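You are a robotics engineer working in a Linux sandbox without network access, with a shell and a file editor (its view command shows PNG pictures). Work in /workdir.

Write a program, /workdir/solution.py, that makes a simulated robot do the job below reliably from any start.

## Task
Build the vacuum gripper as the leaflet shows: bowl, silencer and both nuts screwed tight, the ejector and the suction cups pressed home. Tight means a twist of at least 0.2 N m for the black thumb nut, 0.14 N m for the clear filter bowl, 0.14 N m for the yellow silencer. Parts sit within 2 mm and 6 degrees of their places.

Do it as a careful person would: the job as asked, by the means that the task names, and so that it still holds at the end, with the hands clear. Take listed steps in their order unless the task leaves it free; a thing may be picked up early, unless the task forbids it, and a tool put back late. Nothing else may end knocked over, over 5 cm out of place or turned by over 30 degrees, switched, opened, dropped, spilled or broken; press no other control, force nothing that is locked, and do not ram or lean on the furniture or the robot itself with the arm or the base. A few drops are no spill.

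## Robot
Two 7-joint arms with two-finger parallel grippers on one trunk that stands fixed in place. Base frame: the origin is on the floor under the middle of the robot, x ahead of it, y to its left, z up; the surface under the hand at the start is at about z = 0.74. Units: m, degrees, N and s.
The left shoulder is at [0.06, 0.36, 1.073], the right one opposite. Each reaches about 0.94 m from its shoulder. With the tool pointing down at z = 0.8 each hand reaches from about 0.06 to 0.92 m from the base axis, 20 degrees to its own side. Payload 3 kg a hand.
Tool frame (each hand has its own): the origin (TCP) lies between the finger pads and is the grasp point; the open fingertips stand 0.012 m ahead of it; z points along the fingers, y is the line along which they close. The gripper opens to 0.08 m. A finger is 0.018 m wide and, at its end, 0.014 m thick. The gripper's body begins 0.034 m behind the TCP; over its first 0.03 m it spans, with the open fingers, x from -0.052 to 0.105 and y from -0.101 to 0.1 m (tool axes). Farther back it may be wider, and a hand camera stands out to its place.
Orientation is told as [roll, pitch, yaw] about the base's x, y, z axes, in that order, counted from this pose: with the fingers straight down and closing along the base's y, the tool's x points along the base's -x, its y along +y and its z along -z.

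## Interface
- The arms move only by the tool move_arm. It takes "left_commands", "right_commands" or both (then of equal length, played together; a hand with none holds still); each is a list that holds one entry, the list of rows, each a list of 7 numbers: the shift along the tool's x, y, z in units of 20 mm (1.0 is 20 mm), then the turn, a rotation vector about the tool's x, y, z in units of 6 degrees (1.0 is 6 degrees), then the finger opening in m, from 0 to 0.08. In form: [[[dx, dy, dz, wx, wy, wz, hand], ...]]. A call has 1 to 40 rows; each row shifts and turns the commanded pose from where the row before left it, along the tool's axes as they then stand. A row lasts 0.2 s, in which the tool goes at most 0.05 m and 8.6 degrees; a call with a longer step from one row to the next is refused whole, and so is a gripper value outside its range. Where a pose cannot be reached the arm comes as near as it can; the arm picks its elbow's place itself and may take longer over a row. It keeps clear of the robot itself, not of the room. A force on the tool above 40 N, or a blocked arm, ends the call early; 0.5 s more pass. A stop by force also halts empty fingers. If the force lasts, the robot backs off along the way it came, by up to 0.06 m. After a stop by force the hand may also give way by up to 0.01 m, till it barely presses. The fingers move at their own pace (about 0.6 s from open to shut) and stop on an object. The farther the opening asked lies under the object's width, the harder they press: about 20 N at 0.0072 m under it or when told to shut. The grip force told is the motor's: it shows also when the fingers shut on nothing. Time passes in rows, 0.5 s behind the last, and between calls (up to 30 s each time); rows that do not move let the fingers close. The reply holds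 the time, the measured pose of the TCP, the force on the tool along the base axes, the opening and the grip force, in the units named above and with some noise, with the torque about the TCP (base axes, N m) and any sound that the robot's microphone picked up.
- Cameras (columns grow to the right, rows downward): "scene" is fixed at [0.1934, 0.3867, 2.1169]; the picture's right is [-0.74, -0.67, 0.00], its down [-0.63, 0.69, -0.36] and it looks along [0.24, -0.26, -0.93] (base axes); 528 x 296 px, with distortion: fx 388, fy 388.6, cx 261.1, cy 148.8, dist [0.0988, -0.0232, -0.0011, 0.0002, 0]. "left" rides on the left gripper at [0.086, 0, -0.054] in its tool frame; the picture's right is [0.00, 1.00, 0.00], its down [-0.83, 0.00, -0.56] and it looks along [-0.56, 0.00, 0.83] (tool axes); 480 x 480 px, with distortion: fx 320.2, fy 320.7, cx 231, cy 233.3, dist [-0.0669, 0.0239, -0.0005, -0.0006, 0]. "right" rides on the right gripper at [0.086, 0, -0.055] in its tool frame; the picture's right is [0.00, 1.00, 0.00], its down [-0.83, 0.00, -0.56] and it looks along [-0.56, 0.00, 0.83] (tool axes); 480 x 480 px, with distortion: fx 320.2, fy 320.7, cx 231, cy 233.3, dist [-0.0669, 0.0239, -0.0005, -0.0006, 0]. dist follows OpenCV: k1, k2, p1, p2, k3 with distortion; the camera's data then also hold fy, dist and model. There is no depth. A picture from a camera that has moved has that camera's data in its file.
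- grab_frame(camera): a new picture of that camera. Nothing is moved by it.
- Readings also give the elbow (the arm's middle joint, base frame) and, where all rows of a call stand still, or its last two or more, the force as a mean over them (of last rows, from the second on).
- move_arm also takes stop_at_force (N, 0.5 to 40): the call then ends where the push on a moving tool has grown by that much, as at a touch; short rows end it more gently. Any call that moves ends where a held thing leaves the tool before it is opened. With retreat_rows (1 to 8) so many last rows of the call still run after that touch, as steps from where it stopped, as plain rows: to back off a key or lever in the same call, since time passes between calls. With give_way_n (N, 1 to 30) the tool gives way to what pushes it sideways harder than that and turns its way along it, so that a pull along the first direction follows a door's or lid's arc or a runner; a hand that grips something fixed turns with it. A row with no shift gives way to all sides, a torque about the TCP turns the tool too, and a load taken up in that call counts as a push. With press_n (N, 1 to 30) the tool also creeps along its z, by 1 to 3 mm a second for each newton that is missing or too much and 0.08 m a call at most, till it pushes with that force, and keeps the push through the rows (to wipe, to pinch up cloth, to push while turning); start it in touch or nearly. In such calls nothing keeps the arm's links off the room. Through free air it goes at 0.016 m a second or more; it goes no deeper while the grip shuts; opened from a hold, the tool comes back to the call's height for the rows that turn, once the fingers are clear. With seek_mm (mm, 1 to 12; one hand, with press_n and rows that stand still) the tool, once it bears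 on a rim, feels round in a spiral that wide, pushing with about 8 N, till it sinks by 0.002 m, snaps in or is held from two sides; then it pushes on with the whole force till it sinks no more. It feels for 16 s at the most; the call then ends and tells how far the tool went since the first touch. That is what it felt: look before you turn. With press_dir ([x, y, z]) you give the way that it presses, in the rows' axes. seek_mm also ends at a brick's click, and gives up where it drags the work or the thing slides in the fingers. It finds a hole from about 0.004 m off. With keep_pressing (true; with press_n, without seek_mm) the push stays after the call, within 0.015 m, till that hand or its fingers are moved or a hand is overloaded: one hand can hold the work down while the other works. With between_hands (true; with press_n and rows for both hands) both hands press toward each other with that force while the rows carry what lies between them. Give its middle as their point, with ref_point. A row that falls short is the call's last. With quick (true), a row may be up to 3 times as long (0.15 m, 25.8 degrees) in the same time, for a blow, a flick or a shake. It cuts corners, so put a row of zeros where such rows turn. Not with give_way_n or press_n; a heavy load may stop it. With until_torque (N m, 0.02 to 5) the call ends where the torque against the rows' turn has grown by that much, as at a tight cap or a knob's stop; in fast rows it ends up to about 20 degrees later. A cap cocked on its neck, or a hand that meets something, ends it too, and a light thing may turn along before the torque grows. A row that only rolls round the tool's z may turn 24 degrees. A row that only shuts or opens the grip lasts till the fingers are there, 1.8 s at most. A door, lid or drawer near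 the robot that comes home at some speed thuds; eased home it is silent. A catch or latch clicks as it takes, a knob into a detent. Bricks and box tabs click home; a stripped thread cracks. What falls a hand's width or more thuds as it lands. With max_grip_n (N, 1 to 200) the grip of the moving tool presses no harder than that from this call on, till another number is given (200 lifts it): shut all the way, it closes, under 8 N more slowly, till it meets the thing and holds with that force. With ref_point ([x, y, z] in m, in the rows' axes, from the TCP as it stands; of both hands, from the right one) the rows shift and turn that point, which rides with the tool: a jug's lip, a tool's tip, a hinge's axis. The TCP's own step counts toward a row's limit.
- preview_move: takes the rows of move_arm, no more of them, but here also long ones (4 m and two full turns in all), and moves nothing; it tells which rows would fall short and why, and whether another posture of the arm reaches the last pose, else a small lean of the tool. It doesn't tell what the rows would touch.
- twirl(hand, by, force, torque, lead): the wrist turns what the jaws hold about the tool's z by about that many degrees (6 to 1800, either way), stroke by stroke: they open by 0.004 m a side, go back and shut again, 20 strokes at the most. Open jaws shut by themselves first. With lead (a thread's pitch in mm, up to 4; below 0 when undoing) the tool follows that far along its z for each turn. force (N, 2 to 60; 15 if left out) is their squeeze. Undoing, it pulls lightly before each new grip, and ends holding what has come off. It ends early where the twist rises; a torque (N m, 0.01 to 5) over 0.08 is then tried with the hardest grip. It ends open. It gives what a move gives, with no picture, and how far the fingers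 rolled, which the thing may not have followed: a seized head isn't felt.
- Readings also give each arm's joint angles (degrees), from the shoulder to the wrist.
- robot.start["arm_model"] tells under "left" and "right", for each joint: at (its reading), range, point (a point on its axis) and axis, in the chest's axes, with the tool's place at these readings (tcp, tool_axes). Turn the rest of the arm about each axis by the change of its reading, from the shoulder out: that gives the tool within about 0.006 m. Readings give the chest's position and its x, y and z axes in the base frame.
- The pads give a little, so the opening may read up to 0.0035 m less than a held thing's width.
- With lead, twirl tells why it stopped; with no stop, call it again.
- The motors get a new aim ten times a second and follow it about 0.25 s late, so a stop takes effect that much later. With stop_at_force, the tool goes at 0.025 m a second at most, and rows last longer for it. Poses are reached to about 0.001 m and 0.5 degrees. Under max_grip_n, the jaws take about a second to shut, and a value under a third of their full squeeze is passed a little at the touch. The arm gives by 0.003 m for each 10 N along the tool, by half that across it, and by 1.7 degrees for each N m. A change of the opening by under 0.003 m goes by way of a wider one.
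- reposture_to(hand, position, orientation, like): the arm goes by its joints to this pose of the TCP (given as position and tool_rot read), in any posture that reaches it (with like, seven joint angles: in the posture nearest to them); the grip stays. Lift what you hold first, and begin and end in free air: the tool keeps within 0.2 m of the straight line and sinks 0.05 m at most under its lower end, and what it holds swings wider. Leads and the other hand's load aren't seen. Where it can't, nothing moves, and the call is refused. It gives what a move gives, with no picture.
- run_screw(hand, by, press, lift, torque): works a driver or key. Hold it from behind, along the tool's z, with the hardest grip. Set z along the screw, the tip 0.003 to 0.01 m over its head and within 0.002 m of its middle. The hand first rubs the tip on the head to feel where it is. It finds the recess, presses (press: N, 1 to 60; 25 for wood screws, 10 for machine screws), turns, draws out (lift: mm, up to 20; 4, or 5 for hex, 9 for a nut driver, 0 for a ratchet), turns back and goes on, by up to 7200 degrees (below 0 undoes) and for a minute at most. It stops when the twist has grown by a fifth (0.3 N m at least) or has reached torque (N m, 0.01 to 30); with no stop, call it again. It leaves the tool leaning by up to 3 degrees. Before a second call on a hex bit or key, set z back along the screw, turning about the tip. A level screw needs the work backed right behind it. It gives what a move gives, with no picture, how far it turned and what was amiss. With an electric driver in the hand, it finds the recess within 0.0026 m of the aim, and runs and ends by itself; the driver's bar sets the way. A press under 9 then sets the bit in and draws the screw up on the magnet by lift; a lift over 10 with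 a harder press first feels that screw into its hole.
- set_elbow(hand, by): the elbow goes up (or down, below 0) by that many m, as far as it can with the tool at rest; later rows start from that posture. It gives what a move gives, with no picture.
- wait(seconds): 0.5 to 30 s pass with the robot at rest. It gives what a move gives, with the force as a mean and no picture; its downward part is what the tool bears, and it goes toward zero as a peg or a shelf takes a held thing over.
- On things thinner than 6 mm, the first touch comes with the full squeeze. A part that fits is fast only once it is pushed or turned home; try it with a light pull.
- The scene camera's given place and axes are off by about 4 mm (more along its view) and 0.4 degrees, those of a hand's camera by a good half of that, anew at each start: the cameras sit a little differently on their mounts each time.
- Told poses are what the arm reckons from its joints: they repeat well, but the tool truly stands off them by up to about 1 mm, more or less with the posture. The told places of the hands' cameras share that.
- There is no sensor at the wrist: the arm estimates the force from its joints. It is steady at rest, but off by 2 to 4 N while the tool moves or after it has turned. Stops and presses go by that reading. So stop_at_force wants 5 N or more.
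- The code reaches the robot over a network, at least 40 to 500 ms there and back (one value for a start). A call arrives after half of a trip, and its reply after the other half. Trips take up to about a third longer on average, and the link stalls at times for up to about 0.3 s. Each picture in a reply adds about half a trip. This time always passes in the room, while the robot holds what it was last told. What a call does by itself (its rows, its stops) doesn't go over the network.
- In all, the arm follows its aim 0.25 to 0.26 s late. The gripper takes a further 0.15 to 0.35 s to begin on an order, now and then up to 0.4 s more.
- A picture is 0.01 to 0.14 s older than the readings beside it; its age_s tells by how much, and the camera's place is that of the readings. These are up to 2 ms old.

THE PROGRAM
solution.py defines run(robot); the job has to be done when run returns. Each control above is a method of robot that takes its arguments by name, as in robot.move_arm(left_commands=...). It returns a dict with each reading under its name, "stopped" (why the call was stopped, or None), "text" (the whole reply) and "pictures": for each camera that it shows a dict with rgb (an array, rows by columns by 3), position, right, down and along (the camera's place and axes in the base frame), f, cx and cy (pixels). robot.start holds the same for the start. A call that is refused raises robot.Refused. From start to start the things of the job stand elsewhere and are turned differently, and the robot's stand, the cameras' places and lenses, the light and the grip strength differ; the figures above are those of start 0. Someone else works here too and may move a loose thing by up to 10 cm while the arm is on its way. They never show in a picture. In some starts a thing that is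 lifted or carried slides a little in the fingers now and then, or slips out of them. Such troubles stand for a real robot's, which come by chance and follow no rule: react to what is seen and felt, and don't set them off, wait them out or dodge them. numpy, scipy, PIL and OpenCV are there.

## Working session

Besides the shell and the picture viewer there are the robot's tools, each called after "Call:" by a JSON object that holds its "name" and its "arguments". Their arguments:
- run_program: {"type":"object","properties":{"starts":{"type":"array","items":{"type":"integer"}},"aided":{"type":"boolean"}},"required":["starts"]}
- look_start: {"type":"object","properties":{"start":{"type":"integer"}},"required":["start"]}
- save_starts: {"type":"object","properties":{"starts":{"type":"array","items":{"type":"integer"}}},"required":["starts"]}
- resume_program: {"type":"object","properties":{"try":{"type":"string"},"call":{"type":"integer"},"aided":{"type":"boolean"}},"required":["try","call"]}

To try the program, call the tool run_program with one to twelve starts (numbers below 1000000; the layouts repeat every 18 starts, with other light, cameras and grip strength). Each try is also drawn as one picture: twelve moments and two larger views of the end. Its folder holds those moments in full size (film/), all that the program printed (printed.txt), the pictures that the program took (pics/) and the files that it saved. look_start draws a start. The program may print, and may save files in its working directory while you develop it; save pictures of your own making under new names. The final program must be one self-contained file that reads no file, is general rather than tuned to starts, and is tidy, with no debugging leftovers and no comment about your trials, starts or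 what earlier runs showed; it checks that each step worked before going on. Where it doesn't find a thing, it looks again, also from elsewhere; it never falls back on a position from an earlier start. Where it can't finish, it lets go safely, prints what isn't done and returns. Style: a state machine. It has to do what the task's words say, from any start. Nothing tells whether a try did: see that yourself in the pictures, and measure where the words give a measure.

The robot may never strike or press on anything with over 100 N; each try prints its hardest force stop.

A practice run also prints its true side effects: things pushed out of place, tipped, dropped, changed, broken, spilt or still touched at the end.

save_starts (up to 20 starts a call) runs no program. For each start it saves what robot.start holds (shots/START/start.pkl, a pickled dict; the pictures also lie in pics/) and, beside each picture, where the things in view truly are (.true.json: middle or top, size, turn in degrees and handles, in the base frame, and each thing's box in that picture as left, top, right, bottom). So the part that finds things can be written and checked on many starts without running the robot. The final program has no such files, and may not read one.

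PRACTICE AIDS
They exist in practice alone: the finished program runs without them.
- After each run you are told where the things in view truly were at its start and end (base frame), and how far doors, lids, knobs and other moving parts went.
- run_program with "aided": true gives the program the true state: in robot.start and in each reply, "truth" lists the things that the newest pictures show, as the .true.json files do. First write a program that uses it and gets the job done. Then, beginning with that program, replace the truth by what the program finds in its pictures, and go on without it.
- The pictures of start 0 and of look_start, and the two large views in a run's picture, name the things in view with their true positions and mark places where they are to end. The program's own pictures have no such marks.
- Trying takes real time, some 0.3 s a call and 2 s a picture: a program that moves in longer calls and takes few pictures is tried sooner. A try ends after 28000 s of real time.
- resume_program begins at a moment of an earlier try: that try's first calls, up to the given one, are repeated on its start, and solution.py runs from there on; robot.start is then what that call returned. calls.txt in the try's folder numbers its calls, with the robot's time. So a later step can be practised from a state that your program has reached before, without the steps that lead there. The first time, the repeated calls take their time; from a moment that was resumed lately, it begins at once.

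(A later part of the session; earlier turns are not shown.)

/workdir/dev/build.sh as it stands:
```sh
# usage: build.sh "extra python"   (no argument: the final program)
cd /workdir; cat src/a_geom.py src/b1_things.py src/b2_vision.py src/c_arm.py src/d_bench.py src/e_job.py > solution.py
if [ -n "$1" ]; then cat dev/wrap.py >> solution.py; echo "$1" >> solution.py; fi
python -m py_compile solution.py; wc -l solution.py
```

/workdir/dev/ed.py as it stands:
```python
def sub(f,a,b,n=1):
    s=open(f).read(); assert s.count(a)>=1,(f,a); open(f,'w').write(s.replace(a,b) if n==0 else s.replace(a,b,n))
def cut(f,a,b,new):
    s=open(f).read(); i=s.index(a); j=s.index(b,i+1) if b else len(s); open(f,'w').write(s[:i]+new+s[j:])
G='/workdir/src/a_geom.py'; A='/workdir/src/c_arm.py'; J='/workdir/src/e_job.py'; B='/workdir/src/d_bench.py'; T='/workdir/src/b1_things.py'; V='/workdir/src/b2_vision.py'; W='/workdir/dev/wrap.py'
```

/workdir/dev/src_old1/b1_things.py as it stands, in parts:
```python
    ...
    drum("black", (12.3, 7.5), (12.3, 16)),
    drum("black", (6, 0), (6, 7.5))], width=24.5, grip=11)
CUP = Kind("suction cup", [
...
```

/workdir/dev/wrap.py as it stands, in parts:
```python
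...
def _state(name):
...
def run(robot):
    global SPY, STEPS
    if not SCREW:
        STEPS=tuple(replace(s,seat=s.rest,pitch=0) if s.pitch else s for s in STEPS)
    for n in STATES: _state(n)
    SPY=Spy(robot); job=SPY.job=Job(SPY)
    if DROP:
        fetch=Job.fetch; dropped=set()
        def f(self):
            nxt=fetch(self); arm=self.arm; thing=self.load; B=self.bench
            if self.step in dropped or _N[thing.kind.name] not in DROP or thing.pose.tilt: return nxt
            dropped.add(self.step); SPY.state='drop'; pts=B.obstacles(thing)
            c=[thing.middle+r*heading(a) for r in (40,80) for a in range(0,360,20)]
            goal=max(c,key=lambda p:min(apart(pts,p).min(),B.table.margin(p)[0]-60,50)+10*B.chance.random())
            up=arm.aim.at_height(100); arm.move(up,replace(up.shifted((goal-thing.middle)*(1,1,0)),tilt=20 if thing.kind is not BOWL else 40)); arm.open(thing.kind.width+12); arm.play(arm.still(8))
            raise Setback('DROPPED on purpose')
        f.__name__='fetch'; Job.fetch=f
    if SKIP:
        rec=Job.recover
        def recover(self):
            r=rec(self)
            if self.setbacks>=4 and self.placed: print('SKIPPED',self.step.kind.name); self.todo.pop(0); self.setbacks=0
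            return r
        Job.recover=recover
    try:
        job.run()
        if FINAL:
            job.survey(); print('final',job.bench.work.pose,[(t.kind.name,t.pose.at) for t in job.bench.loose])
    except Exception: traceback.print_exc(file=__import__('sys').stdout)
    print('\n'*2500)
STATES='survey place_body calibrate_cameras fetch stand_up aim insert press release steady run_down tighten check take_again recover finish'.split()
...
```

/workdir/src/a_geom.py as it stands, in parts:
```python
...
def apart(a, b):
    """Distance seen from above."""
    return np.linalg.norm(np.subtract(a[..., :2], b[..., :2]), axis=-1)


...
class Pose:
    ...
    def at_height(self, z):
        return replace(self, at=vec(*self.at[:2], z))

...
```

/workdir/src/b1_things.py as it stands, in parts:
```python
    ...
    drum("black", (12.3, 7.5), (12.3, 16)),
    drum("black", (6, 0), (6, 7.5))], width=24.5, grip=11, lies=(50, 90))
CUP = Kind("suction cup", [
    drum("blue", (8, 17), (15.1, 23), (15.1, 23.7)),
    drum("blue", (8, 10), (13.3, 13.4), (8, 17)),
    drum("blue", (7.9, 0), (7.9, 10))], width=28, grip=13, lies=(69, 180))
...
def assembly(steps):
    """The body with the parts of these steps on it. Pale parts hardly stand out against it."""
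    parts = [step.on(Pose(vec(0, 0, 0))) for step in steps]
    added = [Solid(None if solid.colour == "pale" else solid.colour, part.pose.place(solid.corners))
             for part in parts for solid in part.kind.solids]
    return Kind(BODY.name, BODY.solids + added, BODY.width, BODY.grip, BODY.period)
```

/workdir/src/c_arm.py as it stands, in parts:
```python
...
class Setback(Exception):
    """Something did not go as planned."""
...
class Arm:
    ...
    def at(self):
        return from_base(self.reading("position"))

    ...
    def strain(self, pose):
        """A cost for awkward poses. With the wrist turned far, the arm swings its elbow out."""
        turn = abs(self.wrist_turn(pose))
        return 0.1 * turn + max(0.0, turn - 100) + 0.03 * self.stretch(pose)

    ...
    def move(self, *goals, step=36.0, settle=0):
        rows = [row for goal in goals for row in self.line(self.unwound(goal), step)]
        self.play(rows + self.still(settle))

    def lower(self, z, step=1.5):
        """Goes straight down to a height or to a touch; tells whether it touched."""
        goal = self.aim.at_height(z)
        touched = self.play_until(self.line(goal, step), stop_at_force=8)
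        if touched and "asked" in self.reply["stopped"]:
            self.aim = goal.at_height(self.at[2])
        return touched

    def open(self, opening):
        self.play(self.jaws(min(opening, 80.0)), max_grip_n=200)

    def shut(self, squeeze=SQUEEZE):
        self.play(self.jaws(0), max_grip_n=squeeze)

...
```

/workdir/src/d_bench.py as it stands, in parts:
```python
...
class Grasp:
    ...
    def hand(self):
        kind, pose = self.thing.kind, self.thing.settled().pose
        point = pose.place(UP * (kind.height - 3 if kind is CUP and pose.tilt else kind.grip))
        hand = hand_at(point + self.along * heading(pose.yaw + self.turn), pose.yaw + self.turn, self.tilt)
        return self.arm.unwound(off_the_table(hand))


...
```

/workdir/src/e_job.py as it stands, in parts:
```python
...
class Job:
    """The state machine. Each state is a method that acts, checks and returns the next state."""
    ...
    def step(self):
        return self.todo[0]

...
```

```bash
cd /workdir; cat src/c_arm.py src/d_bench.py
```

```text
# ---------------------------------------------------------------- arms

TOOL_AXES = np.diag([-1.0, 1.0, -1.0])      # the robot's tool axes in a hand's frame
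TIP = 12.0                                  # the fingertips stand this far under the TCP
PAD = 4.0                                   # the middle of the pads does
WRIST = 207.0                               # the wrist joint stands this far over it
HAND_BOXES = (((-19, -102, 33), (19, 102, 147)),    # palm
              ((27, -17, 43), (52, 17, 82)),        # box on its back
              ((-106, -17, 46), (-28, 17, 98)),     # camera
              ((-44, -44, 92), (44, 44, 295)))      # wrist
ARM_SPAN = 700.0                            # shoulder to wrist, with the elbow still a little bent
SQUEEZE = 30                                # N


class Setback(Exception):
    """Something did not go as planned."""


class Stopped(Setback):
    """A move ended early, at a force or because a thing left the fingers."""


def room_for_hand(hand, opening, points):
    """How near these points come to a hand."""
    half, boxes = opening / 2, list(HAND_BOXES)
    for inner, outer, low, high in ((0, 15, -TIP, 6), (4, 21, 6, 16), (10, 27, 16, 33)):
        boxes.append(((-10, half + inner, low), (10, half + outer, high)))
        boxes.append(((-10, -half - outer, low), (10, -half - inner, high)))
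    points = hand.local(points[apart(points, hand.at) < 320])
    to_table = min(hand.place(list(product(*zip(*box))))[:, 2].min() for box in HAND_BOXES)
    return min(box_distance(points, *box).min(initial=to_table) for box in boxes)


class Arm:
    """One arm: keeps its commanded pose and turns paths into rows."""

    def __init__(self, robot, side):
        self.robot, self.side = robot, side
        self.sign = 1 if side == "left" else -1
        self.reply = start = robot.start
        shoulder = np.array(start["arm_model"][side]["point"][1]) @ np.array(start["chest axes"])
        self.shoulder = from_base(start["chest position"] + shoulder)
        self.rest = Pose(vec(370, self.shoulder[1] + 40 * (1 + self.sign), 330))
        self.mount = vec(*self.pose.local(from_base(start["pictures"][side]["position"])), 0, 0, 0)
        self.opening = min(80.0, self.width)
        self.aim = self.pose

    def reading(self, name):
        return np.array(self.reply[f"{self.side}_{name}"], float)

    @property
    def at(self):
        return from_base(self.reading("position"))

    @property
    def pose(self):
        roll, tilt, yaw = self.reading("tool_rot")
        return self.unwound(Pose(self.at, yaw, tilt, roll))

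    @property
    def width(self):
        return 1000 * float(self.reading("gripper_width"))

    @property
    def push(self):
        return self.reading("ft_force")[2]

    def heard(self, *sounds):
        return any(sound in str(self.reply.get("heard", "")) for sound in sounds)

    def look(self):
        picture = self.robot.grab_frame(camera=self.side)["pictures"][self.side]
        return View(picture, self.pose, self.width, self.mount)

    def outward(self, at):
        """Yaw of the line from the shoulder to a place."""
        return bearing(at - self.shoulder)

    def wrist_turn(self, pose):
        """How far the last joint stands from the middle of its range."""
        return wrap(pose.yaw - self.outward(pose.at) + 45 * self.sign)

    def unwound(self, pose):
        """The same pose, its yaw counted the way round that the wrist can go."""
        return replace(pose, yaw=wrap(pose.yaw, self.outward(pose.at) - 45 * self.sign))

    def stretch(self, pose):
        """Distance from the shoulder to the wrist joint."""
        x, y, z = pose.local(self.shoulder)
        return np.hypot(np.hypot(x, y) - 88, z - WRIST)

    def reaches(self, pose, spare=0.0):
        return 225 + spare <= self.stretch(pose) <= ARM_SPAN - spare and abs(self.wrist_turn(pose)) <= 145

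    def strain(self, pose):
        """A cost for awkward poses. With the wrist turned far, the arm swings its elbow out."""
        turn = abs(self.wrist_turn(pose))
        return 0.1 * turn + max(0.0, turn - 100) + 0.03 * self.stretch(pose)

    def row(self, pose):
        """The row that takes the commanded pose to `pose`, in the robot's steps of 0.1 mm and 0.1 degrees."""
        pose = Pose(pose.at.round(1), *np.round((pose.yaw, pose.tilt, pose.roll), 1))
        before, after = self.aim.axes @ TOOL_AXES, pose.axes @ TOOL_AXES
        shift = (pose.at - self.aim.at) @ before / 20
        spin = Rotation.from_matrix(before.T @ after).as_rotvec(degrees=True) / 6
        self.aim = pose
        return [round(float(value), 6) for value in (*shift, *spin, self.opening / 1000)]

    def line(self, goal, step=36.0, swing=8.0):
        """Rows along a straight line, none longer than `step` mm and `swing` degrees."""
        start = self.aim
        turn = np.hypot(goal.yaw - start.yaw, goal.tilt - start.tilt)
        count = int(np.ceil(max(np.linalg.norm(goal.at - start.at) / step, turn / swing)))
        return [self.row(start.toward(goal, (i + 1) / count)) for i in range(count)]

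    def still(self, count=1):
        return [self.row(self.aim) for _ in range(count)]

    def jaws(self, opening):
        self.opening = opening
        return self.still()

    def play(self, rows, **options):
        for first in range(0, len(rows), 40):
            commands = {f"{self.side}_commands": [rows[first:first + 40]]}
            try:
                self.reply = self.robot.move_arm(**commands, **options)
            except self.robot.Refused as refusal:
                self.aim = self.pose
                raise Setback(refusal) from refusal
            short = [str(why) for name, why in self.reply.items() if "out of reach" in name]
            if self.reply["stopped"] or short:
                self.aim = self.pose
                raise Stopped(self.reply["stopped"] or short[0])

    def play_until(self, rows, **options):
        """Plays rows that are to end early at a force or a torque; tells whether they did."""
        try:
            self.play(rows, **options)
        except Stopped as stop:
            if "force" not in str(stop) and "torque" not in str(stop):
                raise
            return True
        return False

    def move(self, *goals, step=36.0, settle=0):
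        rows = [row for goal in goals for row in self.line(self.unwound(goal), step)]
        self.play(rows + self.still(settle))

    def lower(self, z, step=1.5):
        """Goes straight down to a height or to a touch; tells whether it touched."""
        goal = self.aim.at_height(z)
        touched = self.play_until(self.line(goal, step), stop_at_force=8)
        if touched and "asked" in self.reply["stopped"]:
            self.aim = goal.at_height(self.at[2])
        return touched

    def open(self, opening):
        self.play(self.jaws(min(opening, 80.0)), max_grip_n=200)

    def shut(self, squeeze=SQUEEZE):
        self.play(self.jaws(0), max_grip_n=squeeze)

    def go_to_rest(self):
        """Goes there by the joints, which also sets the elbow upright again."""
        turn = -self.sign * self.outward(self.rest.at)
        try:
            self.reply = self.robot.reposture_to(hand=self.side, position=to_base(self.rest.at), orientation=[0, 0, 0],
                                                 like=[turn, -45, 0, 155, 0, 70, turn])
        except self.robot.Refused:
            return self.move(self.rest)
        self.aim = self.pose

# ---------------------------------------------------------------- planning

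TRAVEL = 140.0      # height of the TCP at which a hand and its load clear everything on the table
BACK_LEAN = -24     # tilt of a hand that takes a toppled part to stand it up


def cheapest(options, penalty):
    """The option with the least cost and penalty together, from pairs of cost and option."""
    least, choice = np.inf, None
    for cost, option in sorted(options, key=lambda pair: pair[0]):
        if cost >= least:
            break
        cost += penalty(option)
        if cost < least:
            least, choice = cost, option
    if choice is None:
        raise Setback("there is no room or no reach for the next move")
    return choice


def crowding(room, enough=12.0):
    return np.inf if room < 2 else 2 * max(0.0, enough - room) ** 2


def hand_at(point, yaw, tilt=0.0):
    """The hand's pose with the middle of its pads on a point."""
    hand = Pose(point, yaw, tilt)
    return hand.shifted(PAD * hand.axes[:, 2])


def off_the_table(hand):
    """The hand, raised if need be so that its fingertips are just clear."""
    return hand.shifted(UP * max(0.0, 2 - hand.place([(-10, 0, -TIP), (10, 0, -TIP)])[:, 2].min()))


@dataclass(frozen=True)
class Grasp:
    """A way to grip a thing on the table: the hand's turn from the thing's yaw, its tilt and its shift ahead."""
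    arm: Arm
    thing: Thing
    turn: float
    tilt: float
    along: float = 0.0

    @property
    def hand(self):
        kind, pose = self.thing.kind, self.thing.settled().pose
        point = pose.place(UP * (kind.height - 3 if kind is CUP and pose.tilt else kind.grip))
        hand = hand_at(point + self.along * heading(pose.yaw + self.turn), pose.yaw + self.turn, self.tilt)
        return self.arm.unwound(off_the_table(hand))


class Bench:
    """What is known to stand on the table, and the moves that there is room for."""

    def __init__(self, arms):
        self.arms = arms
        self.table = None
        self.work = None        # the body, with what has been put on it
        self.loose = []         # everything else
        self.chance = np.random.default_rng(0)

    @property
    def things(self):
        return [self.work, *self.loose]

    def obstacles(self, *but):
        things = (*self.things, self.table.leaflet, self.table.wall)
        return np.vstack([thing.surface for thing in things if thing not in but])

    def allows(self, arm, hand):
        """Whether an arm gets to a pose while the other one rests."""
        return arm.reaches(hand) and all(other is arm or apart(hand.at, other.rest.at) > 200 for other in self.arms)

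    def take_stock(self, views, mounted):
        """Finds the work and the parts that are not yet on it."""
        table, kind = Table(views), assembly(mounted)
        self.table = self.table or table
        about = table.footprint(table.outside_body, range(0, 180, 4))
        poses = [about.turned(turn + slant) for turn in (0, 180) for slant in (-8, 0, 8)]
        fits = [fit(Thing(kind, pose), views, (8, 8, 0, 8, 0), reach=16) for pose in poses]
        fits += [Thing(kind, self.work.pose)] if self.work else []
        fits = [fit(work, views, (4, 4, 0, 3, 0), reach=8) for work in fits]
        work = max(fits, key=lambda work: sum(likeness(work, view) + ring_shows(work, view) for view in views))
        if max(likeness(work, view) for view in views) < 0.5:
            raise Setback("the body is not in sight")
        self.work = work
        self.loose = []
        for kind, count in Counter([STAND, *(step.kind for step in STEPS if step not in mounted)]).items():
            self.loose += find(views, kind, [*self.things, self.table.leaflet])[:count]

    def spot(self, thing, view, blockers=()):
        """Corrects a thing's pose from a close view; tells how far off it was."""
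        kind, before = thing.kind, thing.settled()
        blockers = [*blockers, *(other for other in self.things if other is not thing)]
        fits = [fit(before, [view], before.leeway(4, 4), blockers, reach=16)]
        for _, seen in sightings(view, kind):
            if (seen.offset(fits[0]) > 3 and apart(seen.middle, before.middle) < 45
                    and all(apart(seen.middle, other.middle) > 10 for other in blockers)):
                fits.append(fit(seen, [view], seen.leeway(4, 4), blockers, reach=8))
        scores = [likeness(seen, view, blockers) for seen in fits]
        if max(scores) < 0.33:
            raise Setback(f"the {kind.name} is not where it was")
        best = fits[np.argmax([scores[0] + 0.06, *scores[1:]])]
        thing.pose = (right_way_round(best, view) if best.pose.tilt else best).pose
        return thing.offset(before)

    def site(self, step, view, blockers=()):
        """Where a step's part belongs, from a close view. A bar has some play, and its fittings with it."""
        self.spot(self.work, view, blockers)
        site = step.on(self.work.pose).pose
        if step.y:
            bar = Thing(BAR, Pose(self.work.pose.place((step.x, 0, BLOCK)), site.yaw))
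            bar = fit(bar, [view], (0.5, 0.5, 0, 1.5, 0), [self.work, *blockers], reach=6)
            site = Pose(bar.pose.place((step.y, 0, 0)), site.yaw)
        return site.at_height(0)

    def work_place(self):
        """A place for the body where both arms can work on it, each from its own side."""
        body, points = self.work.pose, self.obstacles(self.work)
        last = np.vstack([points[:1], *(thing.surface for thing in self.loose if thing.kind in (NUT, CUP))])
        with_bars = Thing(assembly(STEPS[:6]), Pose(vec(0, 0, 0))).surface
        bar_hands = [[grasp.hand for _, grasp in self.grasps([bar]) if grasp.tilt == 0]
                     for bar in self.loose if bar.kind is BAR]
        options = []
        for x, y, yaw in product(range(330, 700, 10), range(-100, 161, 10), range(75, 106, 5)):
            cost = 0.5 * max(0, abs(x - 520) - 70) + 1.0 * max(0, abs(y) - 70) + 2 * abs(yaw - 90)
            options.append((cost + 0.1 * apart(vec(x, y), body.at), Pose(vec(x, y, 0), yaw)))

        @cache
        def near(x, y):
            return [cloud[apart(cloud, vec(x, y)) < 230] for cloud in (points, last)]

        def penalty(place):
            anything, after_bars = (abs(place.local(cloud)) for cloud in near(*place.at[:2]))
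            room = min(box_distance(anything, (0, 0, 0), (92, 48, 400)).min(initial=99),
                       box_distance(after_bars, (0, 0, 0), (95, 75, 400)).min(initial=99))
            sites = (step.on(place).pose.at for step in STEPS if step.y)
            if (room < 10 or self.table.margin(place.place(BODY.solids[0].corners)).min() < 15
                    or not all(arm.reaches(Pose(at, -45 * arm.sign), 30) for at in sites for arm in self.arms)):
                return np.inf
            tall = place.place(with_bars[with_bars[:, 2] > 40])
            at_bars = min((max((room_for_hand(hand, 36, tall) for hand in hands), default=99) for hands in bar_hands),
                          default=99)
            under_cameras = box_distance(anything, (150, 0, 32), (220, 25, 400)).min(initial=99) < 4
            return 0.08 * crowding(room, enough=32) + crowding(at_bars) + 20 * under_cameras

        return cheapest(options, penalty)

    def grasps(self, things):
        """The ways within reach to grip one of these things, each with its cost."""
        for arm, thing in product(self.arms, things):
            kind, toppled = thing.kind, thing.pose.tilt
            turns = range(0, 360, 180 if kind.period or toppled % 180 else 15)
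            tilts = (0, BACK_LEAN) if toppled else range(0, -16 if kind.period else -31, -5)
            for turn, tilt, along in product(turns, tilts, (35, -35) if kind is BAR else (0,)):
                grasp = Grasp(arm, thing, turn, tilt, along)
                hand, rights_it = grasp.hand, tilt == BACK_LEAN and 180 in (turn, toppled)
                cost = 200 - 150 * rights_it if toppled else 10 * (along < 0) - 3 * tilt
                if self.allows(arm, hand):
                    yield cost + arm.strain(hand), grasp

    def grasp(self, things, whim):
        """The best way to grip one of these things; `whim` varies the choice."""
        points = {thing: self.obstacles(thing) for thing in things}
        return cheapest([(cost + whim * self.chance.random(), grasp) for cost, grasp in self.grasps(things)],
                        lambda it: crowding(room_for_hand(it.hand, it.thing.kind.width + 16, points[it.thing])))

    def free_spot(self, arm, thing, hold, tilt, whim):
        """Where to set a held part down with the hand at this tilt: the hand's pose and the part at rest."""
        kind, points, slant = thing.kind, self.obstacles(thing), tilt + hold.tilt
        stance = min((0, *kind.lies), key=lambda stance: abs(stance - abs(slant)))
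        options = []
        for x, y in product(range(340, 720, 20), range(-260, 400, 20)):
            spot = vec(x, y, 0)
            room = min(apart(points, spot).min(), self.table.margin(spot)[0] - 40)
            for turn in range(-80, 41, 20) if room > kind.span else ():
                yaw = arm.outward(spot) + arm.sign * turn
                hand = off_the_table(kind.resting(spot, yaw, slant).hand_for(hold))
                wrist = Pose(hand.place(WRIST * UP), yaw).at_height(0)
                if arm.reaches(hand, 60) and self.allows(arm, wrist):
                    cost = 0.05 * apart(spot, thing.middle) + 0.5 * max(0, 80 - room) + whim * self.chance.random()
                    options.append((cost, (hand, kind.resting(spot, yaw + 180 * (slant < 0), stance))))

        def penalty(option):
            hand, part = option
            again = Grasp(arm, Thing(kind, part), 180, BACK_LEAN).hand if stance % 180 else replace(hand, tilt=-10)
            room = min(room_for_hand(pose, kind.width + 16, points) for pose in (hand, again))
            return crowding(room - 4, enough=6) if arm.reaches(again) else np.inf

        return cheapest(options, penalty)

    def yaw_at(self, arm, site, hold, opening, turns):
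        """The best of these turns from the site's yaw, for a hand that has the site at `hold`."""
        points, options = self.obstacles(), []
        points = points[(apart(points, site.at) > 16) & (points[:, 2] > BLOCK + BAR.top + 2)]
        for turn in turns:
            hand = site.turned(turn).hand_for(hold)
            if arm.reaches(hand):
                facing = heading(hand.yaw) @ (self.work.pose.at - site.at)
                options.append((arm.strain(hand) - 0.2 * facing, hand))
        return cheapest(options, lambda hand: crowding(2 + max(0, room_for_hand(hand, opening, points)))).yaw

    def way(self, start, goal, height=TRAVEL):
        """Poses that lead over the things on the table and stay in front of the leaflet."""
        def drawn_back(pose):
            leaflet = self.table.leaflet.pose
            return pose.shifted(-heading(leaflet.yaw) * max(0.0, leaflet.local(pose.at)[0] + 70))

        up, over = (pose.at_height(max(height, pose.at[2])) for pose in (start, goal))
        if self.table is None:
            return [up, over, goal]
        first, last = (replace(pose, tilt=min(pose.tilt, 12)) for pose in (up, over))
        return [up, first, drawn_back(first), drawn_back(last), last, over, goal]
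```

```bash
cd /workdir; head -c 29000 src/e_job.py
```

```text
# ---------------------------------------------------------------- the job

# Where the hands look from: x, z and tilt, then y for the left hand and for the right one.
STATIONS = ((432, 278, 12, 420, -300), (432, 278, 12, 170, -50), (575, 282, 10, 80, -150),
            (701, 288, 5, 200, -50), (701, 288, 5, 480, -300), (575, 282, 10, 320, -340))
PATIENCE = 8        # setbacks allowed on one step
TOLERANCE = 2.0     # a part is home if it is no higher than this


class Job:
    """The state machine. Each state is a method that acts, checks and returns the next state."""

    def __init__(self, robot):
        self.arms = Arm(robot, "left"), Arm(robot, "right")
        self.bench = Bench(self.arms)
        self.todo = list(STEPS)
        self.mounted = []           # steps whose parts are on the work, home or not
        self.placed = self.calibrated = False
        self.setbacks = self.surveys = 0
        self.arm = self.arms[0]     # the one that works on the part
        self.load = None            # the thing in its fingers, as it stood on the table
        self.taken_at = None        # the hand's pose when it took that thing
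        self.tight = False
        self.hold = None            # that thing's pose in the hand
        self.site = None            # where the part goes
        self.foot = None            # the part's height on the work, as last felt

    @property
    def step(self):
        return self.todo[0]

    def run(self):
        state = self.survey
        while state:
            try:
                state = state()
            except Setback as setback:
                print(f"Setback in {state.__name__}: {setback}")
                self.setbacks += 1
                state = self.recover if self.setbacks <= PATIENCE else self.finish

    # ---- moves that several states use

    def other(self, arm):
        return self.arms[arm is self.arms[0]]

    def travel(self, arm, goal, settle=0):
        arm.move(*self.bench.way(arm.aim, goal), settle=settle)

    def park(self, arm):
        if apart(arm.aim.at, arm.rest.at) > 10:
            arm.move(*self.bench.way(arm.aim, arm.rest, height=190)[:2])
            arm.go_to_rest()

    def look_from(self, arm, pose):
        self.travel(arm, pose, settle=3)
        return arm.look()

    def pick(self, things):
        """Grips one of these things, after a close look has shown it where it was thought to be."""
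        for _ in range(4):
            grasp = self.bench.grasp(things, whim=10 * self.setbacks)
            arm, thing = grasp.arm, grasp.thing
            self.arm, arm.opening = arm, thing.kind.width + 16
            self.park(self.other(arm))
            if self.bench.spot(thing, self.look_from(arm, grasp.hand.at_height(85))) < 7:
                break
        else:
            raise Setback(f"the {thing.kind.name} does not keep still")
        hand, pose = grasp.hand, thing.settled().pose
        arm.move(hand.at_height(thing.kind.height + TIP + 12), step=15)
        self.grip(hand, thing.kind)
        self.load, self.taken_at = thing, hand
        tilt = pose.tilt if grasp.turn == 0 and pose.tilt < 180 else -pose.tilt
        self.hold = Pose(arm.pose.local(pose.at) * (1, 0, 1), 0, tilt - hand.tilt)

    def grip(self, hand, kind):
        """Brings the open fingers down around a thing and shuts them on it."""
        arm = self.arm
        if arm.lower(hand.at[2] + 5, step=4) or arm.lower(hand.at[2], step=2) and arm.at[2] > hand.at[2] + 1:
            raise Setback(f"the fingers met something on their way to the {kind.name}")
        arm.shut()
        self.check_grip(kind)

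    def set_down(self, hand):
        """Lowers the load till it stands on the table, and lets go of it."""
        arm, load, self.load = self.arm, self.load, None
        if not arm.lower(hand.at[2] + 6, step=4):
            arm.lower(hand.at[2] - 1)
        arm.open(load.kind.width + 16)
        arm.move(arm.aim.shifted(40 * UP), step=12)

    def holds(self, kind):
        return -4.5 < self.arm.width - kind.width < 2.5

    def check_grip(self, kind):
        if not self.holds(kind):
            raise Setback(f"the {kind.name} is not in the fingers")

    def hand_for(self, foot):
        """The hand's pose with the held part over its site, its foot at this height."""
        return self.arm.unwound(self.site.at_height(foot).hand_for(self.hold))

    def slide_on(self):
        """Lowers the held part till it bears; tells how far it went."""
        before = self.foot
        self.arm.lower(self.hand_for(self.step.rest - 4).at[2])
        self.foot = self.arm.at[2] - self.hand_for(0).at[2]
        return before - self.foot

    def wiggle(self, radius):
        """Circles the part on the rim that it bears on, with a light push."""
        arm, rows = self.arm, []
        middle = arm.aim.carrying(self.hold).shifted(-1.5 * UP)
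        for angle in range(0, 406, 45):
            part = middle.shifted(radius * heading(angle)).turned(radius * heading(2 * angle)[1])
            rows += arm.line(part.hand_for(self.hold))
        arm.play(rows + arm.line(middle.hand_for(self.hold)))

    def turning_hand(self, swing):
        """The hand's pose on a threaded part, turned by a share of its swing."""
        step = self.step
        hand = hand_at(self.site.at + UP * (self.foot + step.kind.grip + 1.5), self.site.yaw)
        return self.arm.unwound(hand).turned(swing * step.swing)

    # ---- states

    def survey(self):
        """Looks over the whole table with both hands, each time from other places."""
        shift = 30 * min(self.surveys, 1) * (heading(120 * self.surveys) + (-1, 1, 0))
        self.surveys += 1
        views = []
        for arm in self.arms:
            self.park(self.other(arm))
            arm.opening = 80.0
            own = [self.look_from(arm, Pose(vec(x, ys[arm.sign < 0], z) + shift, 0, tilt))
                   for x, z, tilt, *ys in STATIONS]
            if not self.calibrated:
                arm.mount = calibrate(own, arm.mount)
            views += own
        self.bench.take_stock(views, self.mounted)
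        return self.choose

    def choose(self):
        if not self.todo:
            return self.finish
        if not self.placed:
            return self.place_body
        if not self.calibrated:
            return self.calibrate_cameras
        return self.check if self.step in self.mounted else self.fetch

    def place_body(self):
        """Sets the body down between the arms."""
        body = self.bench.work
        place = self.bench.work_place()
        self.pick([body])
        arm = self.arm
        goal = Pose(place.at, wrap(place.yaw, arm.aim.yaw, 180)).hand_for(self.hold)
        if not arm.reaches(goal):
            goal = Pose(place.at, goal.yaw + 180).hand_for(self.hold)
        arm.move(*self.bench.way(arm.aim, goal.shifted(8 * UP), height=goal.at[2] + 62), step=20)
        arm.move(goal, step=3)
        self.check_grip(body.kind)
        arm.open(body.kind.width + 16)
        body.pose = Pose(place.at, body.pose.yaw + goal.yaw - self.taken_at.yaw)
        self.load, self.placed = None, True
        return self.choose

    def calibrate_cameras(self):
        """Each hand looks at the body from three sides, which shows how its camera sits."""
        body = self.bench.work
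        for arm in (self.arm, self.other(self.arm)):
            self.park(self.other(arm))
            arm.opening, views = 56.0, []
            for turn in (-70, 0, 70):
                yaw = arm.outward(body.pose.at) - arm.sign * (45 + turn)
                views.append(self.look_from(arm, Pose(body.pose.at + 150 * UP, yaw)))
            self.bench.spot(body, views[1])
            arm.mount = calibrate(views, arm.mount, body)
        self.calibrated = True
        return self.choose

    def fetch(self):
        kind = self.step.kind
        parts = [thing for thing in self.bench.loose if thing.kind is kind]
        if not parts:
            raise Setback(f"no {kind.name} is in sight")
        self.park(self.arm)
        self.pick(parts)
        return self.stand_up if self.load.pose.tilt else self.aim

    def stand_up(self):
        """Sets a toppled part down on a free spot, as near upright as the grip on it allows."""
        arm, part, tilt = self.arm, self.load, self.taken_at.tilt
        if tilt == BACK_LEAN and self.hold.tilt < 0:
            tilt = min(-self.hold.tilt, 66 if part.kind.grip > 30 else 48)
        hand, pose = self.bench.free_spot(arm, part, self.hold, tilt, whim=10 * self.setbacks)
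        self.travel(arm, hand.shifted(25 * UP))
        self.check_grip(part.kind)
        self.set_down(hand)
        part.pose = pose
        self.setbacks += 0.5
        return self.fetch if self.setbacks <= PATIENCE else self.finish

    def aim(self):
        """Carries the part over its site and looks where exactly that is."""
        arm, step = self.arm, self.step
        site = step.on(self.bench.work.pose).pose
        turns = range(0, 360, step.kind.period or 15)
        yaw = self.bench.yaw_at(arm, site, self.hold, step.kind.width + 9, turns)
        view = self.look_from(arm, Pose(site.at, yaw).at_height(92).hand_for(self.hold))
        self.check_grip(step.kind)
        seen = self.bench.site(step, view, [Thing(step.kind, arm.pose.carrying(self.hold))])
        self.site = seen.turned(yaw - site.yaw)
        self.foot = step.entry + 3
        arm.move(self.hand_for(step.entry + 14), step=12)
        if arm.lower(self.hand_for(self.foot).at[2], step=3):
            raise Setback(f"the {step.kind.name} touched too early")
        return self.insert

    def insert(self):
        """Lowers the part into or onto its site, and wiggles it where it catches."""
        step, radius = self.step, 1.0
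        self.slide_on()
        while self.foot > step.rest + 1.2 and radius < 3.5:
            self.wiggle(radius)
            radius = 1.0 if self.slide_on() > 3 else radius + 1
        self.check_grip(step.kind)
        if self.foot > max(step.rest + 1.2, step.entry - 12):
            raise Setback(f"the {step.kind.name} does not go on")
        return self.press if step.seat < step.rest and not step.pitch else self.release

    def press(self):
        """Pushes the part on in small steps till it has snapped in. The arm yields outward as it pushes."""
        arm, start, snapped = self.arm, self.arm.aim, False
        outward, home = heading(arm.outward(start.at)), self.hand_for(self.step.seat).at[2]
        for z in np.arange(start.at[2] - 2, home - 16, -2):
            arm.move(start.at_height(z).shifted(-0.35 * max(0.0, arm.at[2] - z - 1) * outward))
            if snapped or arm.push > 20 or arm.at[2] < home - 6:
                break
            snapped = arm.heard("snap", "click")
        arm.move(start.at_height(arm.at[2]))
        return self.release

    def release(self):
        arm = self.arm
        arm.move(arm.aim.at_height(arm.at[2]))
        arm.open(self.step.kind.width + 9)
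        if self.load:
            self.bench.loose.remove(self.load)
            self.mounted.append(self.step)
            self.load = None
        arm.move(arm.aim.at_height(105), step=12)
        return self.steady if self.step.pitch else self.check

    def steady(self):
        """One hand holds the body by its far end, and the other gets ready to turn the part."""
        step, work = self.step, self.bench.work
        self.arm = arm = self.arms[int(work.pose.place((step.x, 0, 0))[1] < work.pose.at[1])]
        holder, far_end = self.other(arm), vec(-np.sign(step.x) * STUD, 0, 0)
        self.park(arm)
        holder.opening = 40.0

        def facing(either):
            return wrap(work.pose.yaw, -90 * either.sign, 180)

        def holding(tilt):
            hand = Pose(work.pose.place(far_end), facing(holder), tilt).at_height(50 if step.kind is NUT else 45)
            return hand.shifted((8 if step.kind is NUT else 5) * hand.axes[:, 2])

        self.bench.spot(work, self.look_from(holder, holding(0).at_height(110)))
        points = self.bench.obstacles(work)
        hand = cheapest([(abs(tilt + 30), holding(tilt)) for tilt in (-30, -26, -22)],
                        lambda hand: crowding(2 + room_for_hand(hand, 40, points)))
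        holder.move(hand.at_height(90))
        holder.move(hand, step=10)
        holder.shut()
        if holder.width < 3:
            raise Setback("the holding hand missed the stud")
        arm.opening = step.kind.width + 9
        view = self.look_from(arm, Pose(step.on(work.pose).pose.at, facing(arm)).at_height(110))
        self.site = replace(self.bench.site(step, view, [Thing(fingers(holder.width), holder.pose)]), yaw=facing(arm))
        arm.move(self.turning_hand(0).shifted(25 * UP), step=12)
        self.grip(self.turning_hand(0), step.kind)
        return self.run_down

    def run_down(self):
        """Spins the part down its thread with quick, light strokes, to just short of its seat."""
        arm, step, rows = self.arm, self.step, []
        lead = step.pitch * 2 * step.swing / 360
        count = int((min(self.foot, step.rest) - step.seat) / lead) - 1
        for stroke in range(count):
            rows += arm.jaws(step.kind.width + 7) + arm.line(self.turning_hand(1), swing=23.8)
            rows += arm.jaws(step.kind.width - 5.5)
            rows += arm.line(self.turning_hand(-1).shifted(-UP * (1.5 if stroke < 3 else 0.3)), swing=23.8)
            self.foot -= lead
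            if stroke % 3 == 2 or stroke == count - 1:
                arm.play(rows, max_grip_n=200)
                self.check_grip(step.kind)
                rows = []
        return self.tighten

    def tighten(self):
        """Turns on till the twist has risen in two strokes running, then till the fingers slip on the part."""
        arm, step = self.arm, self.step
        risen = 0
        for stroke in range(16):
            arm.open(step.kind.width + 7)
            arm.play(arm.line(self.turning_hand(1), swing=23.8))
            arm.shut()
            self.check_grip(step.kind)
            self.foot = max(step.seat, self.foot - step.pitch * 2 * step.swing / 360)
            rows = arm.line(arm.aim.turned(-2 * step.swing), swing=16)
            if risen < 2:
                risen = risen + 1 if arm.play_until(rows, until_torque=0.25) else 0
            else:
                risen = 2 if arm.play_until(rows) else risen + 1
            if risen == 4:
                break
        arm.open(step.kind.width + 9)
        arm.move(self.turning_hand(0))
        arm.move(arm.aim.at_height(110), step=12)
        self.other(arm).open(40)
        self.tight = risen == 4
        return self.check

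    def check(self):
        """Feels with the fingertips whether the part is there and home."""
        arm, step, kind = self.arm, self.step, self.step.kind
        self.park(self.other(arm))
        site = step.on(self.bench.work.pose).pose
        self.hold = Pose(-UP * (kind.top + TIP))
        yaw = self.bench.yaw_at(arm, site, self.hold, kind.width / 2, range(0, 360, kind.period or 15))
        arm.opening = kind.width + 9
        self.site = self.bench.site(step, self.look_from(arm, Pose(site.at, yaw).at_height(115))).turned(yaw - site.yaw)
        arm.open(kind.width / 2)
        arm.move(self.hand_for(step.entry + 4), step=12)
        touched = arm.lower(self.hand_for(step.seat - 8).at[2], step=2)
        self.foot = arm.at[2] - TIP - kind.top
        arm.move(arm.aim.shifted(8 * UP))
        if not touched or self.foot < step.seat - 6:
            self.mounted.remove(step)
            raise Setback(f"the {kind.name} is not on the work")
        if abs(self.foot - step.seat) > TOLERANCE or (step.pitch and not self.tight):
            self.setbacks += 1
            print(f"The {kind.name} is not home yet")
            if self.setbacks > PATIENCE:
                return self.finish
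            return self.steady if step.pitch and self.foot < step.rest + 1.2 else self.take_again
        self.bench.work.kind = assembly(self.mounted)
        self.todo.pop(0)
        self.setbacks, self.tight = 0, False
        return self.choose

    def take_again(self):
        """Grips a part that stands too high on the work."""
        arm, kind = self.arm, self.step.kind
        self.hold = Pose(vec(-35 * (kind is BAR), 0, -kind.grip - PAD))
        self.foot = max(self.foot, self.step.seat)
        arm.open(kind.width + 12)
        arm.move(self.hand_for(self.foot).at_height(arm.aim.at[2] + 20), step=12)
        self.grip(self.hand_for(self.foot), kind)
        return self.insert

    def let_go(self):
        """Puts back what the working hand has taken, opens both hands and lifts them clear."""
        for arm in (self.arm, self.other(self.arm)):
            if arm is self.arm and self.load:
                if self.holds(self.load.kind):
                    self.travel(arm, self.taken_at.shifted(25 * UP))
                    self.set_down(self.taken_at)
                self.load = None
            arm.open(max(arm.opening, arm.width + 10))
            arm.move(arm.aim.at_height(max(TRAVEL, arm.aim.at[2])), step=12)

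    def recover(self):
        self.let_go()
        return self.survey

    def finish(self):
        for action in (self.let_go, *(partial(self.park, arm) for arm in self.arms)):
            with suppress(Setback):
                action()
        left = ", ".join(step.kind.name for step in self.todo)
        print(f"Not done: {left}." if left else "The vacuum gripper is built.")


def run(robot):
    Job(robot).run()
```

```bash
cd /workdir; tail -c +29001 src/e_job.py
```

```text
(no output)
```

```bash
cd /workdir; ls runs | tail -12; cat dev/cl.sh dev/ev.py; R=$(ls -d runs/023*68*); grep -n -i -B6 -A4 "stretched" $R/printed.txt | cut -c1-220 | head -40; sh dev/cl.sh $R 128 140 | cut -c1-330
```

```text
021_start58
021_start59
021_start60
021_start61
022_start62
022_start63
022_start64
022_start65
023_start66
023_start67
023_start68
023_start69
# cl.sh run from to : compact call log
awk -v a=$2 -v b=$3 '$1>=a && $1<=b' runs/$1/calls.log | sed -E "s/ j\[[^]]*\]//; s/\{'stops so far[^}]*\}//; s/stopped in row ([0-9]+) \([a-z ]*\): (.{0,40})[^|]*/ST\1 \2 /; s/'stop_at_force'/saf/; s/'max_grip_n'/mg/; s/ move / /; s/ +/ /g; s/part-tcp//; s/the force on the tool //" | cut -c1-${4:-200}
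# events per run, compact
import sys,re,glob,numpy as np
from scipy.spatial.transform import Rotation as R
for d in sys.argv[1:]:
    L=[l.rstrip() for l in open(d+'/printed.txt') if l.strip()]; out=[]; last=''; wig=[]
    for l in L:
        w=l.split()
        if re.match(r' *\d+ +[\d.]+ \w+',l):
            last=w[0]+' '+w[3][:4]
            if w[2]=='stand_up': out.append('%s UP^%s'%(last,(re.search(r'tilt (\d+)',l) or [0,'?'])[1]))
            if w[2]=='insert':
                if len(wig)>2: out.append('%s wig %s'%(last,','.join(wig)))
                wig=[]
        elif 'wiggle' in l: wig.append('%.0f'%float(w[4]))
        elif re.search('Setback|SKIP|not home|Trace|Error|REFUSED|Not done|is built|crack',l): out.append(last+' '+re.sub(r'Setback in |stopped in row |the |; commanded.*| hand','',l.strip().replace('the ',''))[:75])
    print(d[-3:].lstrip('t'),'w%d'%sum('wiggle' in l for l in L),'|',' | '.join(out))
    prev=None; out=[]
    for l in open(d+'/calls.log'):
        m=re.search(r'rot\[(.*?)\].* w([\d.-]+) g(\d+).*part-tcp\[(.*?)\] foot (\S+) yaw (\S+) tilt (\d+)',l)
        if not m: prev=None; continue
        st=l.split()[2]; rot=eval(m[1]); w=float(m[2]); g=int(m[3]); p=np.array(m[4].split(),float)
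        q=p@R.from_euler('xyz',rot,degrees=True).as_matrix(); cur=(q,int(m[7]),w,l.split()[4])
        if g>8 and st in('fetch','aim','place_body') and w>3:
            if prev and prev[3]==cur[3] and (np.linalg.norm(q-prev[0])>2.5 or abs(cur[1]-prev[1])>3): out.append('%s w%.0f %s^%d'%(l.split()[0],w,(q-prev[0]).round().astype(int),cur[1]))
            prev=cur
        else: prev=None
    if out: print('    slides',' | '.join(out))
20- 117  230.0 insert     element  l foot 11.9 w11.2 cpu0.0 | part-tcp[  0.8   0.1 -19.8] foot 12 yaw 171 tilt 180 body[404. -30.] -90
21- 120  233.1 release    element  l foot 11.9 w21.1 cpu0.0 | part-tcp[  1.3  -0.6 -68.7] foot 12 yaw 171 tilt 180 body[404. -30.] -90
22-        spot body L0.79 z-0.6 err [-0.3 -0.1] 0
23- 122  243.1 check      bowl     l foot 11.9 w6.4 cpu0.1 
24-        spot bowl L0.91 z0.5 err [-0.3  0.7] 0
25- 128  258.0 fetch      bowl     r foot 11.9 w25.9 cpu0.2 | part-tcp[  0.2  -0.7 -12.8] foot 0 yaw 125 tilt 0 body[404. -30.] -90
26:   NOTE 137 259.9 drop {'right hand out of reach, approached as far as the arm can': 'row 5 (row 5: the arm is stretched; short by 0.008 m and 5.0 degrees)'}
27:Setback in fetch: row 5 (row 5: the arm is stretched; short by 0.008 m and 5.0 degrees)
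28- 137  273.8 recover    bowl     r foot 11.9 w51.8 cpu0.0 | part-tcp[   0.8   -1.1 -121.6] foot 0 yaw 125 tilt 0 body[404. -30.] -90
29- 146  321.5 survey     bowl     r foot 11.9 w79.7 cpu4.9 | part-tcp[ 229.2  304.6 -263.5] foot 0 yaw 125 tilt 0 body[404. -30.] -90
30-        spot bowl L0.91 z0.3 err [0. 1.] 0
31- 174  340.0 fetch      bowl     r foot 11.9 w25.6 cpu0.2 | part-tcp[ -0.6  -0.9 -14.6] foot 0 yaw 125 tilt 0 body[404. -30.] -90awk: fatal: cannot open file `runs/runs/023_start68/calls.log' for reading: No such file or directory
```

```bash
cd /workdir; cat > /tmp/e.py <<'EOF'
exec(open('dev/ed.py').read())
sub(T,", width=24.5, grip=11, lies=(50, 90))",", width=24.5, grip=11)")
sub(J,"""        holder.move(hand.at_height(90))
        holder.move(hand, step=10)
        holder.shut()
""","""        holder.move(hand.at_height(90))
        if holder.lower(hand.at[2], step=4) and holder.at[2] > hand.at[2] + 2:
            raise Setback("the holding hand met something on its way to the stud")
        holder.shut()
""")
sub(B,"""                    yield cost + arm.strain(hand), grasp
""","""                    yield cost + arm.strain(hand) + 0.7 * min(200, apart(thing.middle, self.work.middle)), grasp
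""")
sub(B,'''"""The ways within reach to grip one of these things, each with its cost."""''','''"""The ways within reach to grip one of these things, each with its cost. Those by the work go first."""''')
sub(W,"""    for n in STATES: _state(n)
""","""        chk=Job.check
        def check(self):
            global TOLERANCE
            TOLERANCE=5.9 if self.step.kind is CUP else 2.0
            try: return chk(self)
            except Setback as e:
                if self.step.kind is CUP and 'not on the work' in str(e) and self.foot>38:
                    self.mounted.append(self.step); self.bench.work.kind=assembly(self.mounted); self.todo.pop(0); self.setbacks=0; return self.choose
                raise
        Job.check=check
    for n in STATES: _state(n)
""")
EOF
python /tmp/e.py; sh dev/build.sh "SCREW=False; SKIP=True; FINAL=False"; timeout 550 python dev/t9.py 18 19 20 21 22 23 2>&1 | cut -c1-250 | tail -12
```

```text
1478 solution.py
0 n13 place [400.  70.] 90 | L0>-90 R0>90 R0>105 R0>105 L0>0 L0>0 L0>-135 L0>-75 R0>105 R0>75 L0>-105 R0>15 | 3.9 0.9 1.4
1 n13 place [340.  40.] 85 | L0>-95 R0>100 L0>-95 R0>100 L0>-5 L0>-5 L0>-140 L0>-95 L0>175 L0>-5 R0>-170 L-10>-80 | 3.5 2.1 1.4
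2 n13 place [420. 110.] 90 | L0>-75 R0>90 L0>-75 R0>105 L0>0 L0>0 L0>-45 L0>-75 R-5(10)>105 R0>75 R0>-165 R0>15 | 3.9 1.4 1.6
3 n13 place [380.  10.] 90 | R0>90 R0>90 R0>90 L0>-90 L0>0 L0>-180 L0>-135 L0>-90 L0>165 L0>-15 R0>-165 R0>15 | 3.5 1.6 1.6
4 n13 place [430.  70.] 90 | L0>-90 L0>-90 R0>90 R0>90 L0>0 L0>0 L0>-45 L0>-75 L0(11)>-180 R0>75 L0>-105 R0>15 | 3.7 0.2 1.5
5 n13 place [500.  70.] 90 | R0>90 R0>90 R-20>90 R-20>90 L0>0 L0>0 L0>-45 L0>-75 R0>105 R0>75 R0>-180 R0>0 | 4.2 0.2 1.3
```

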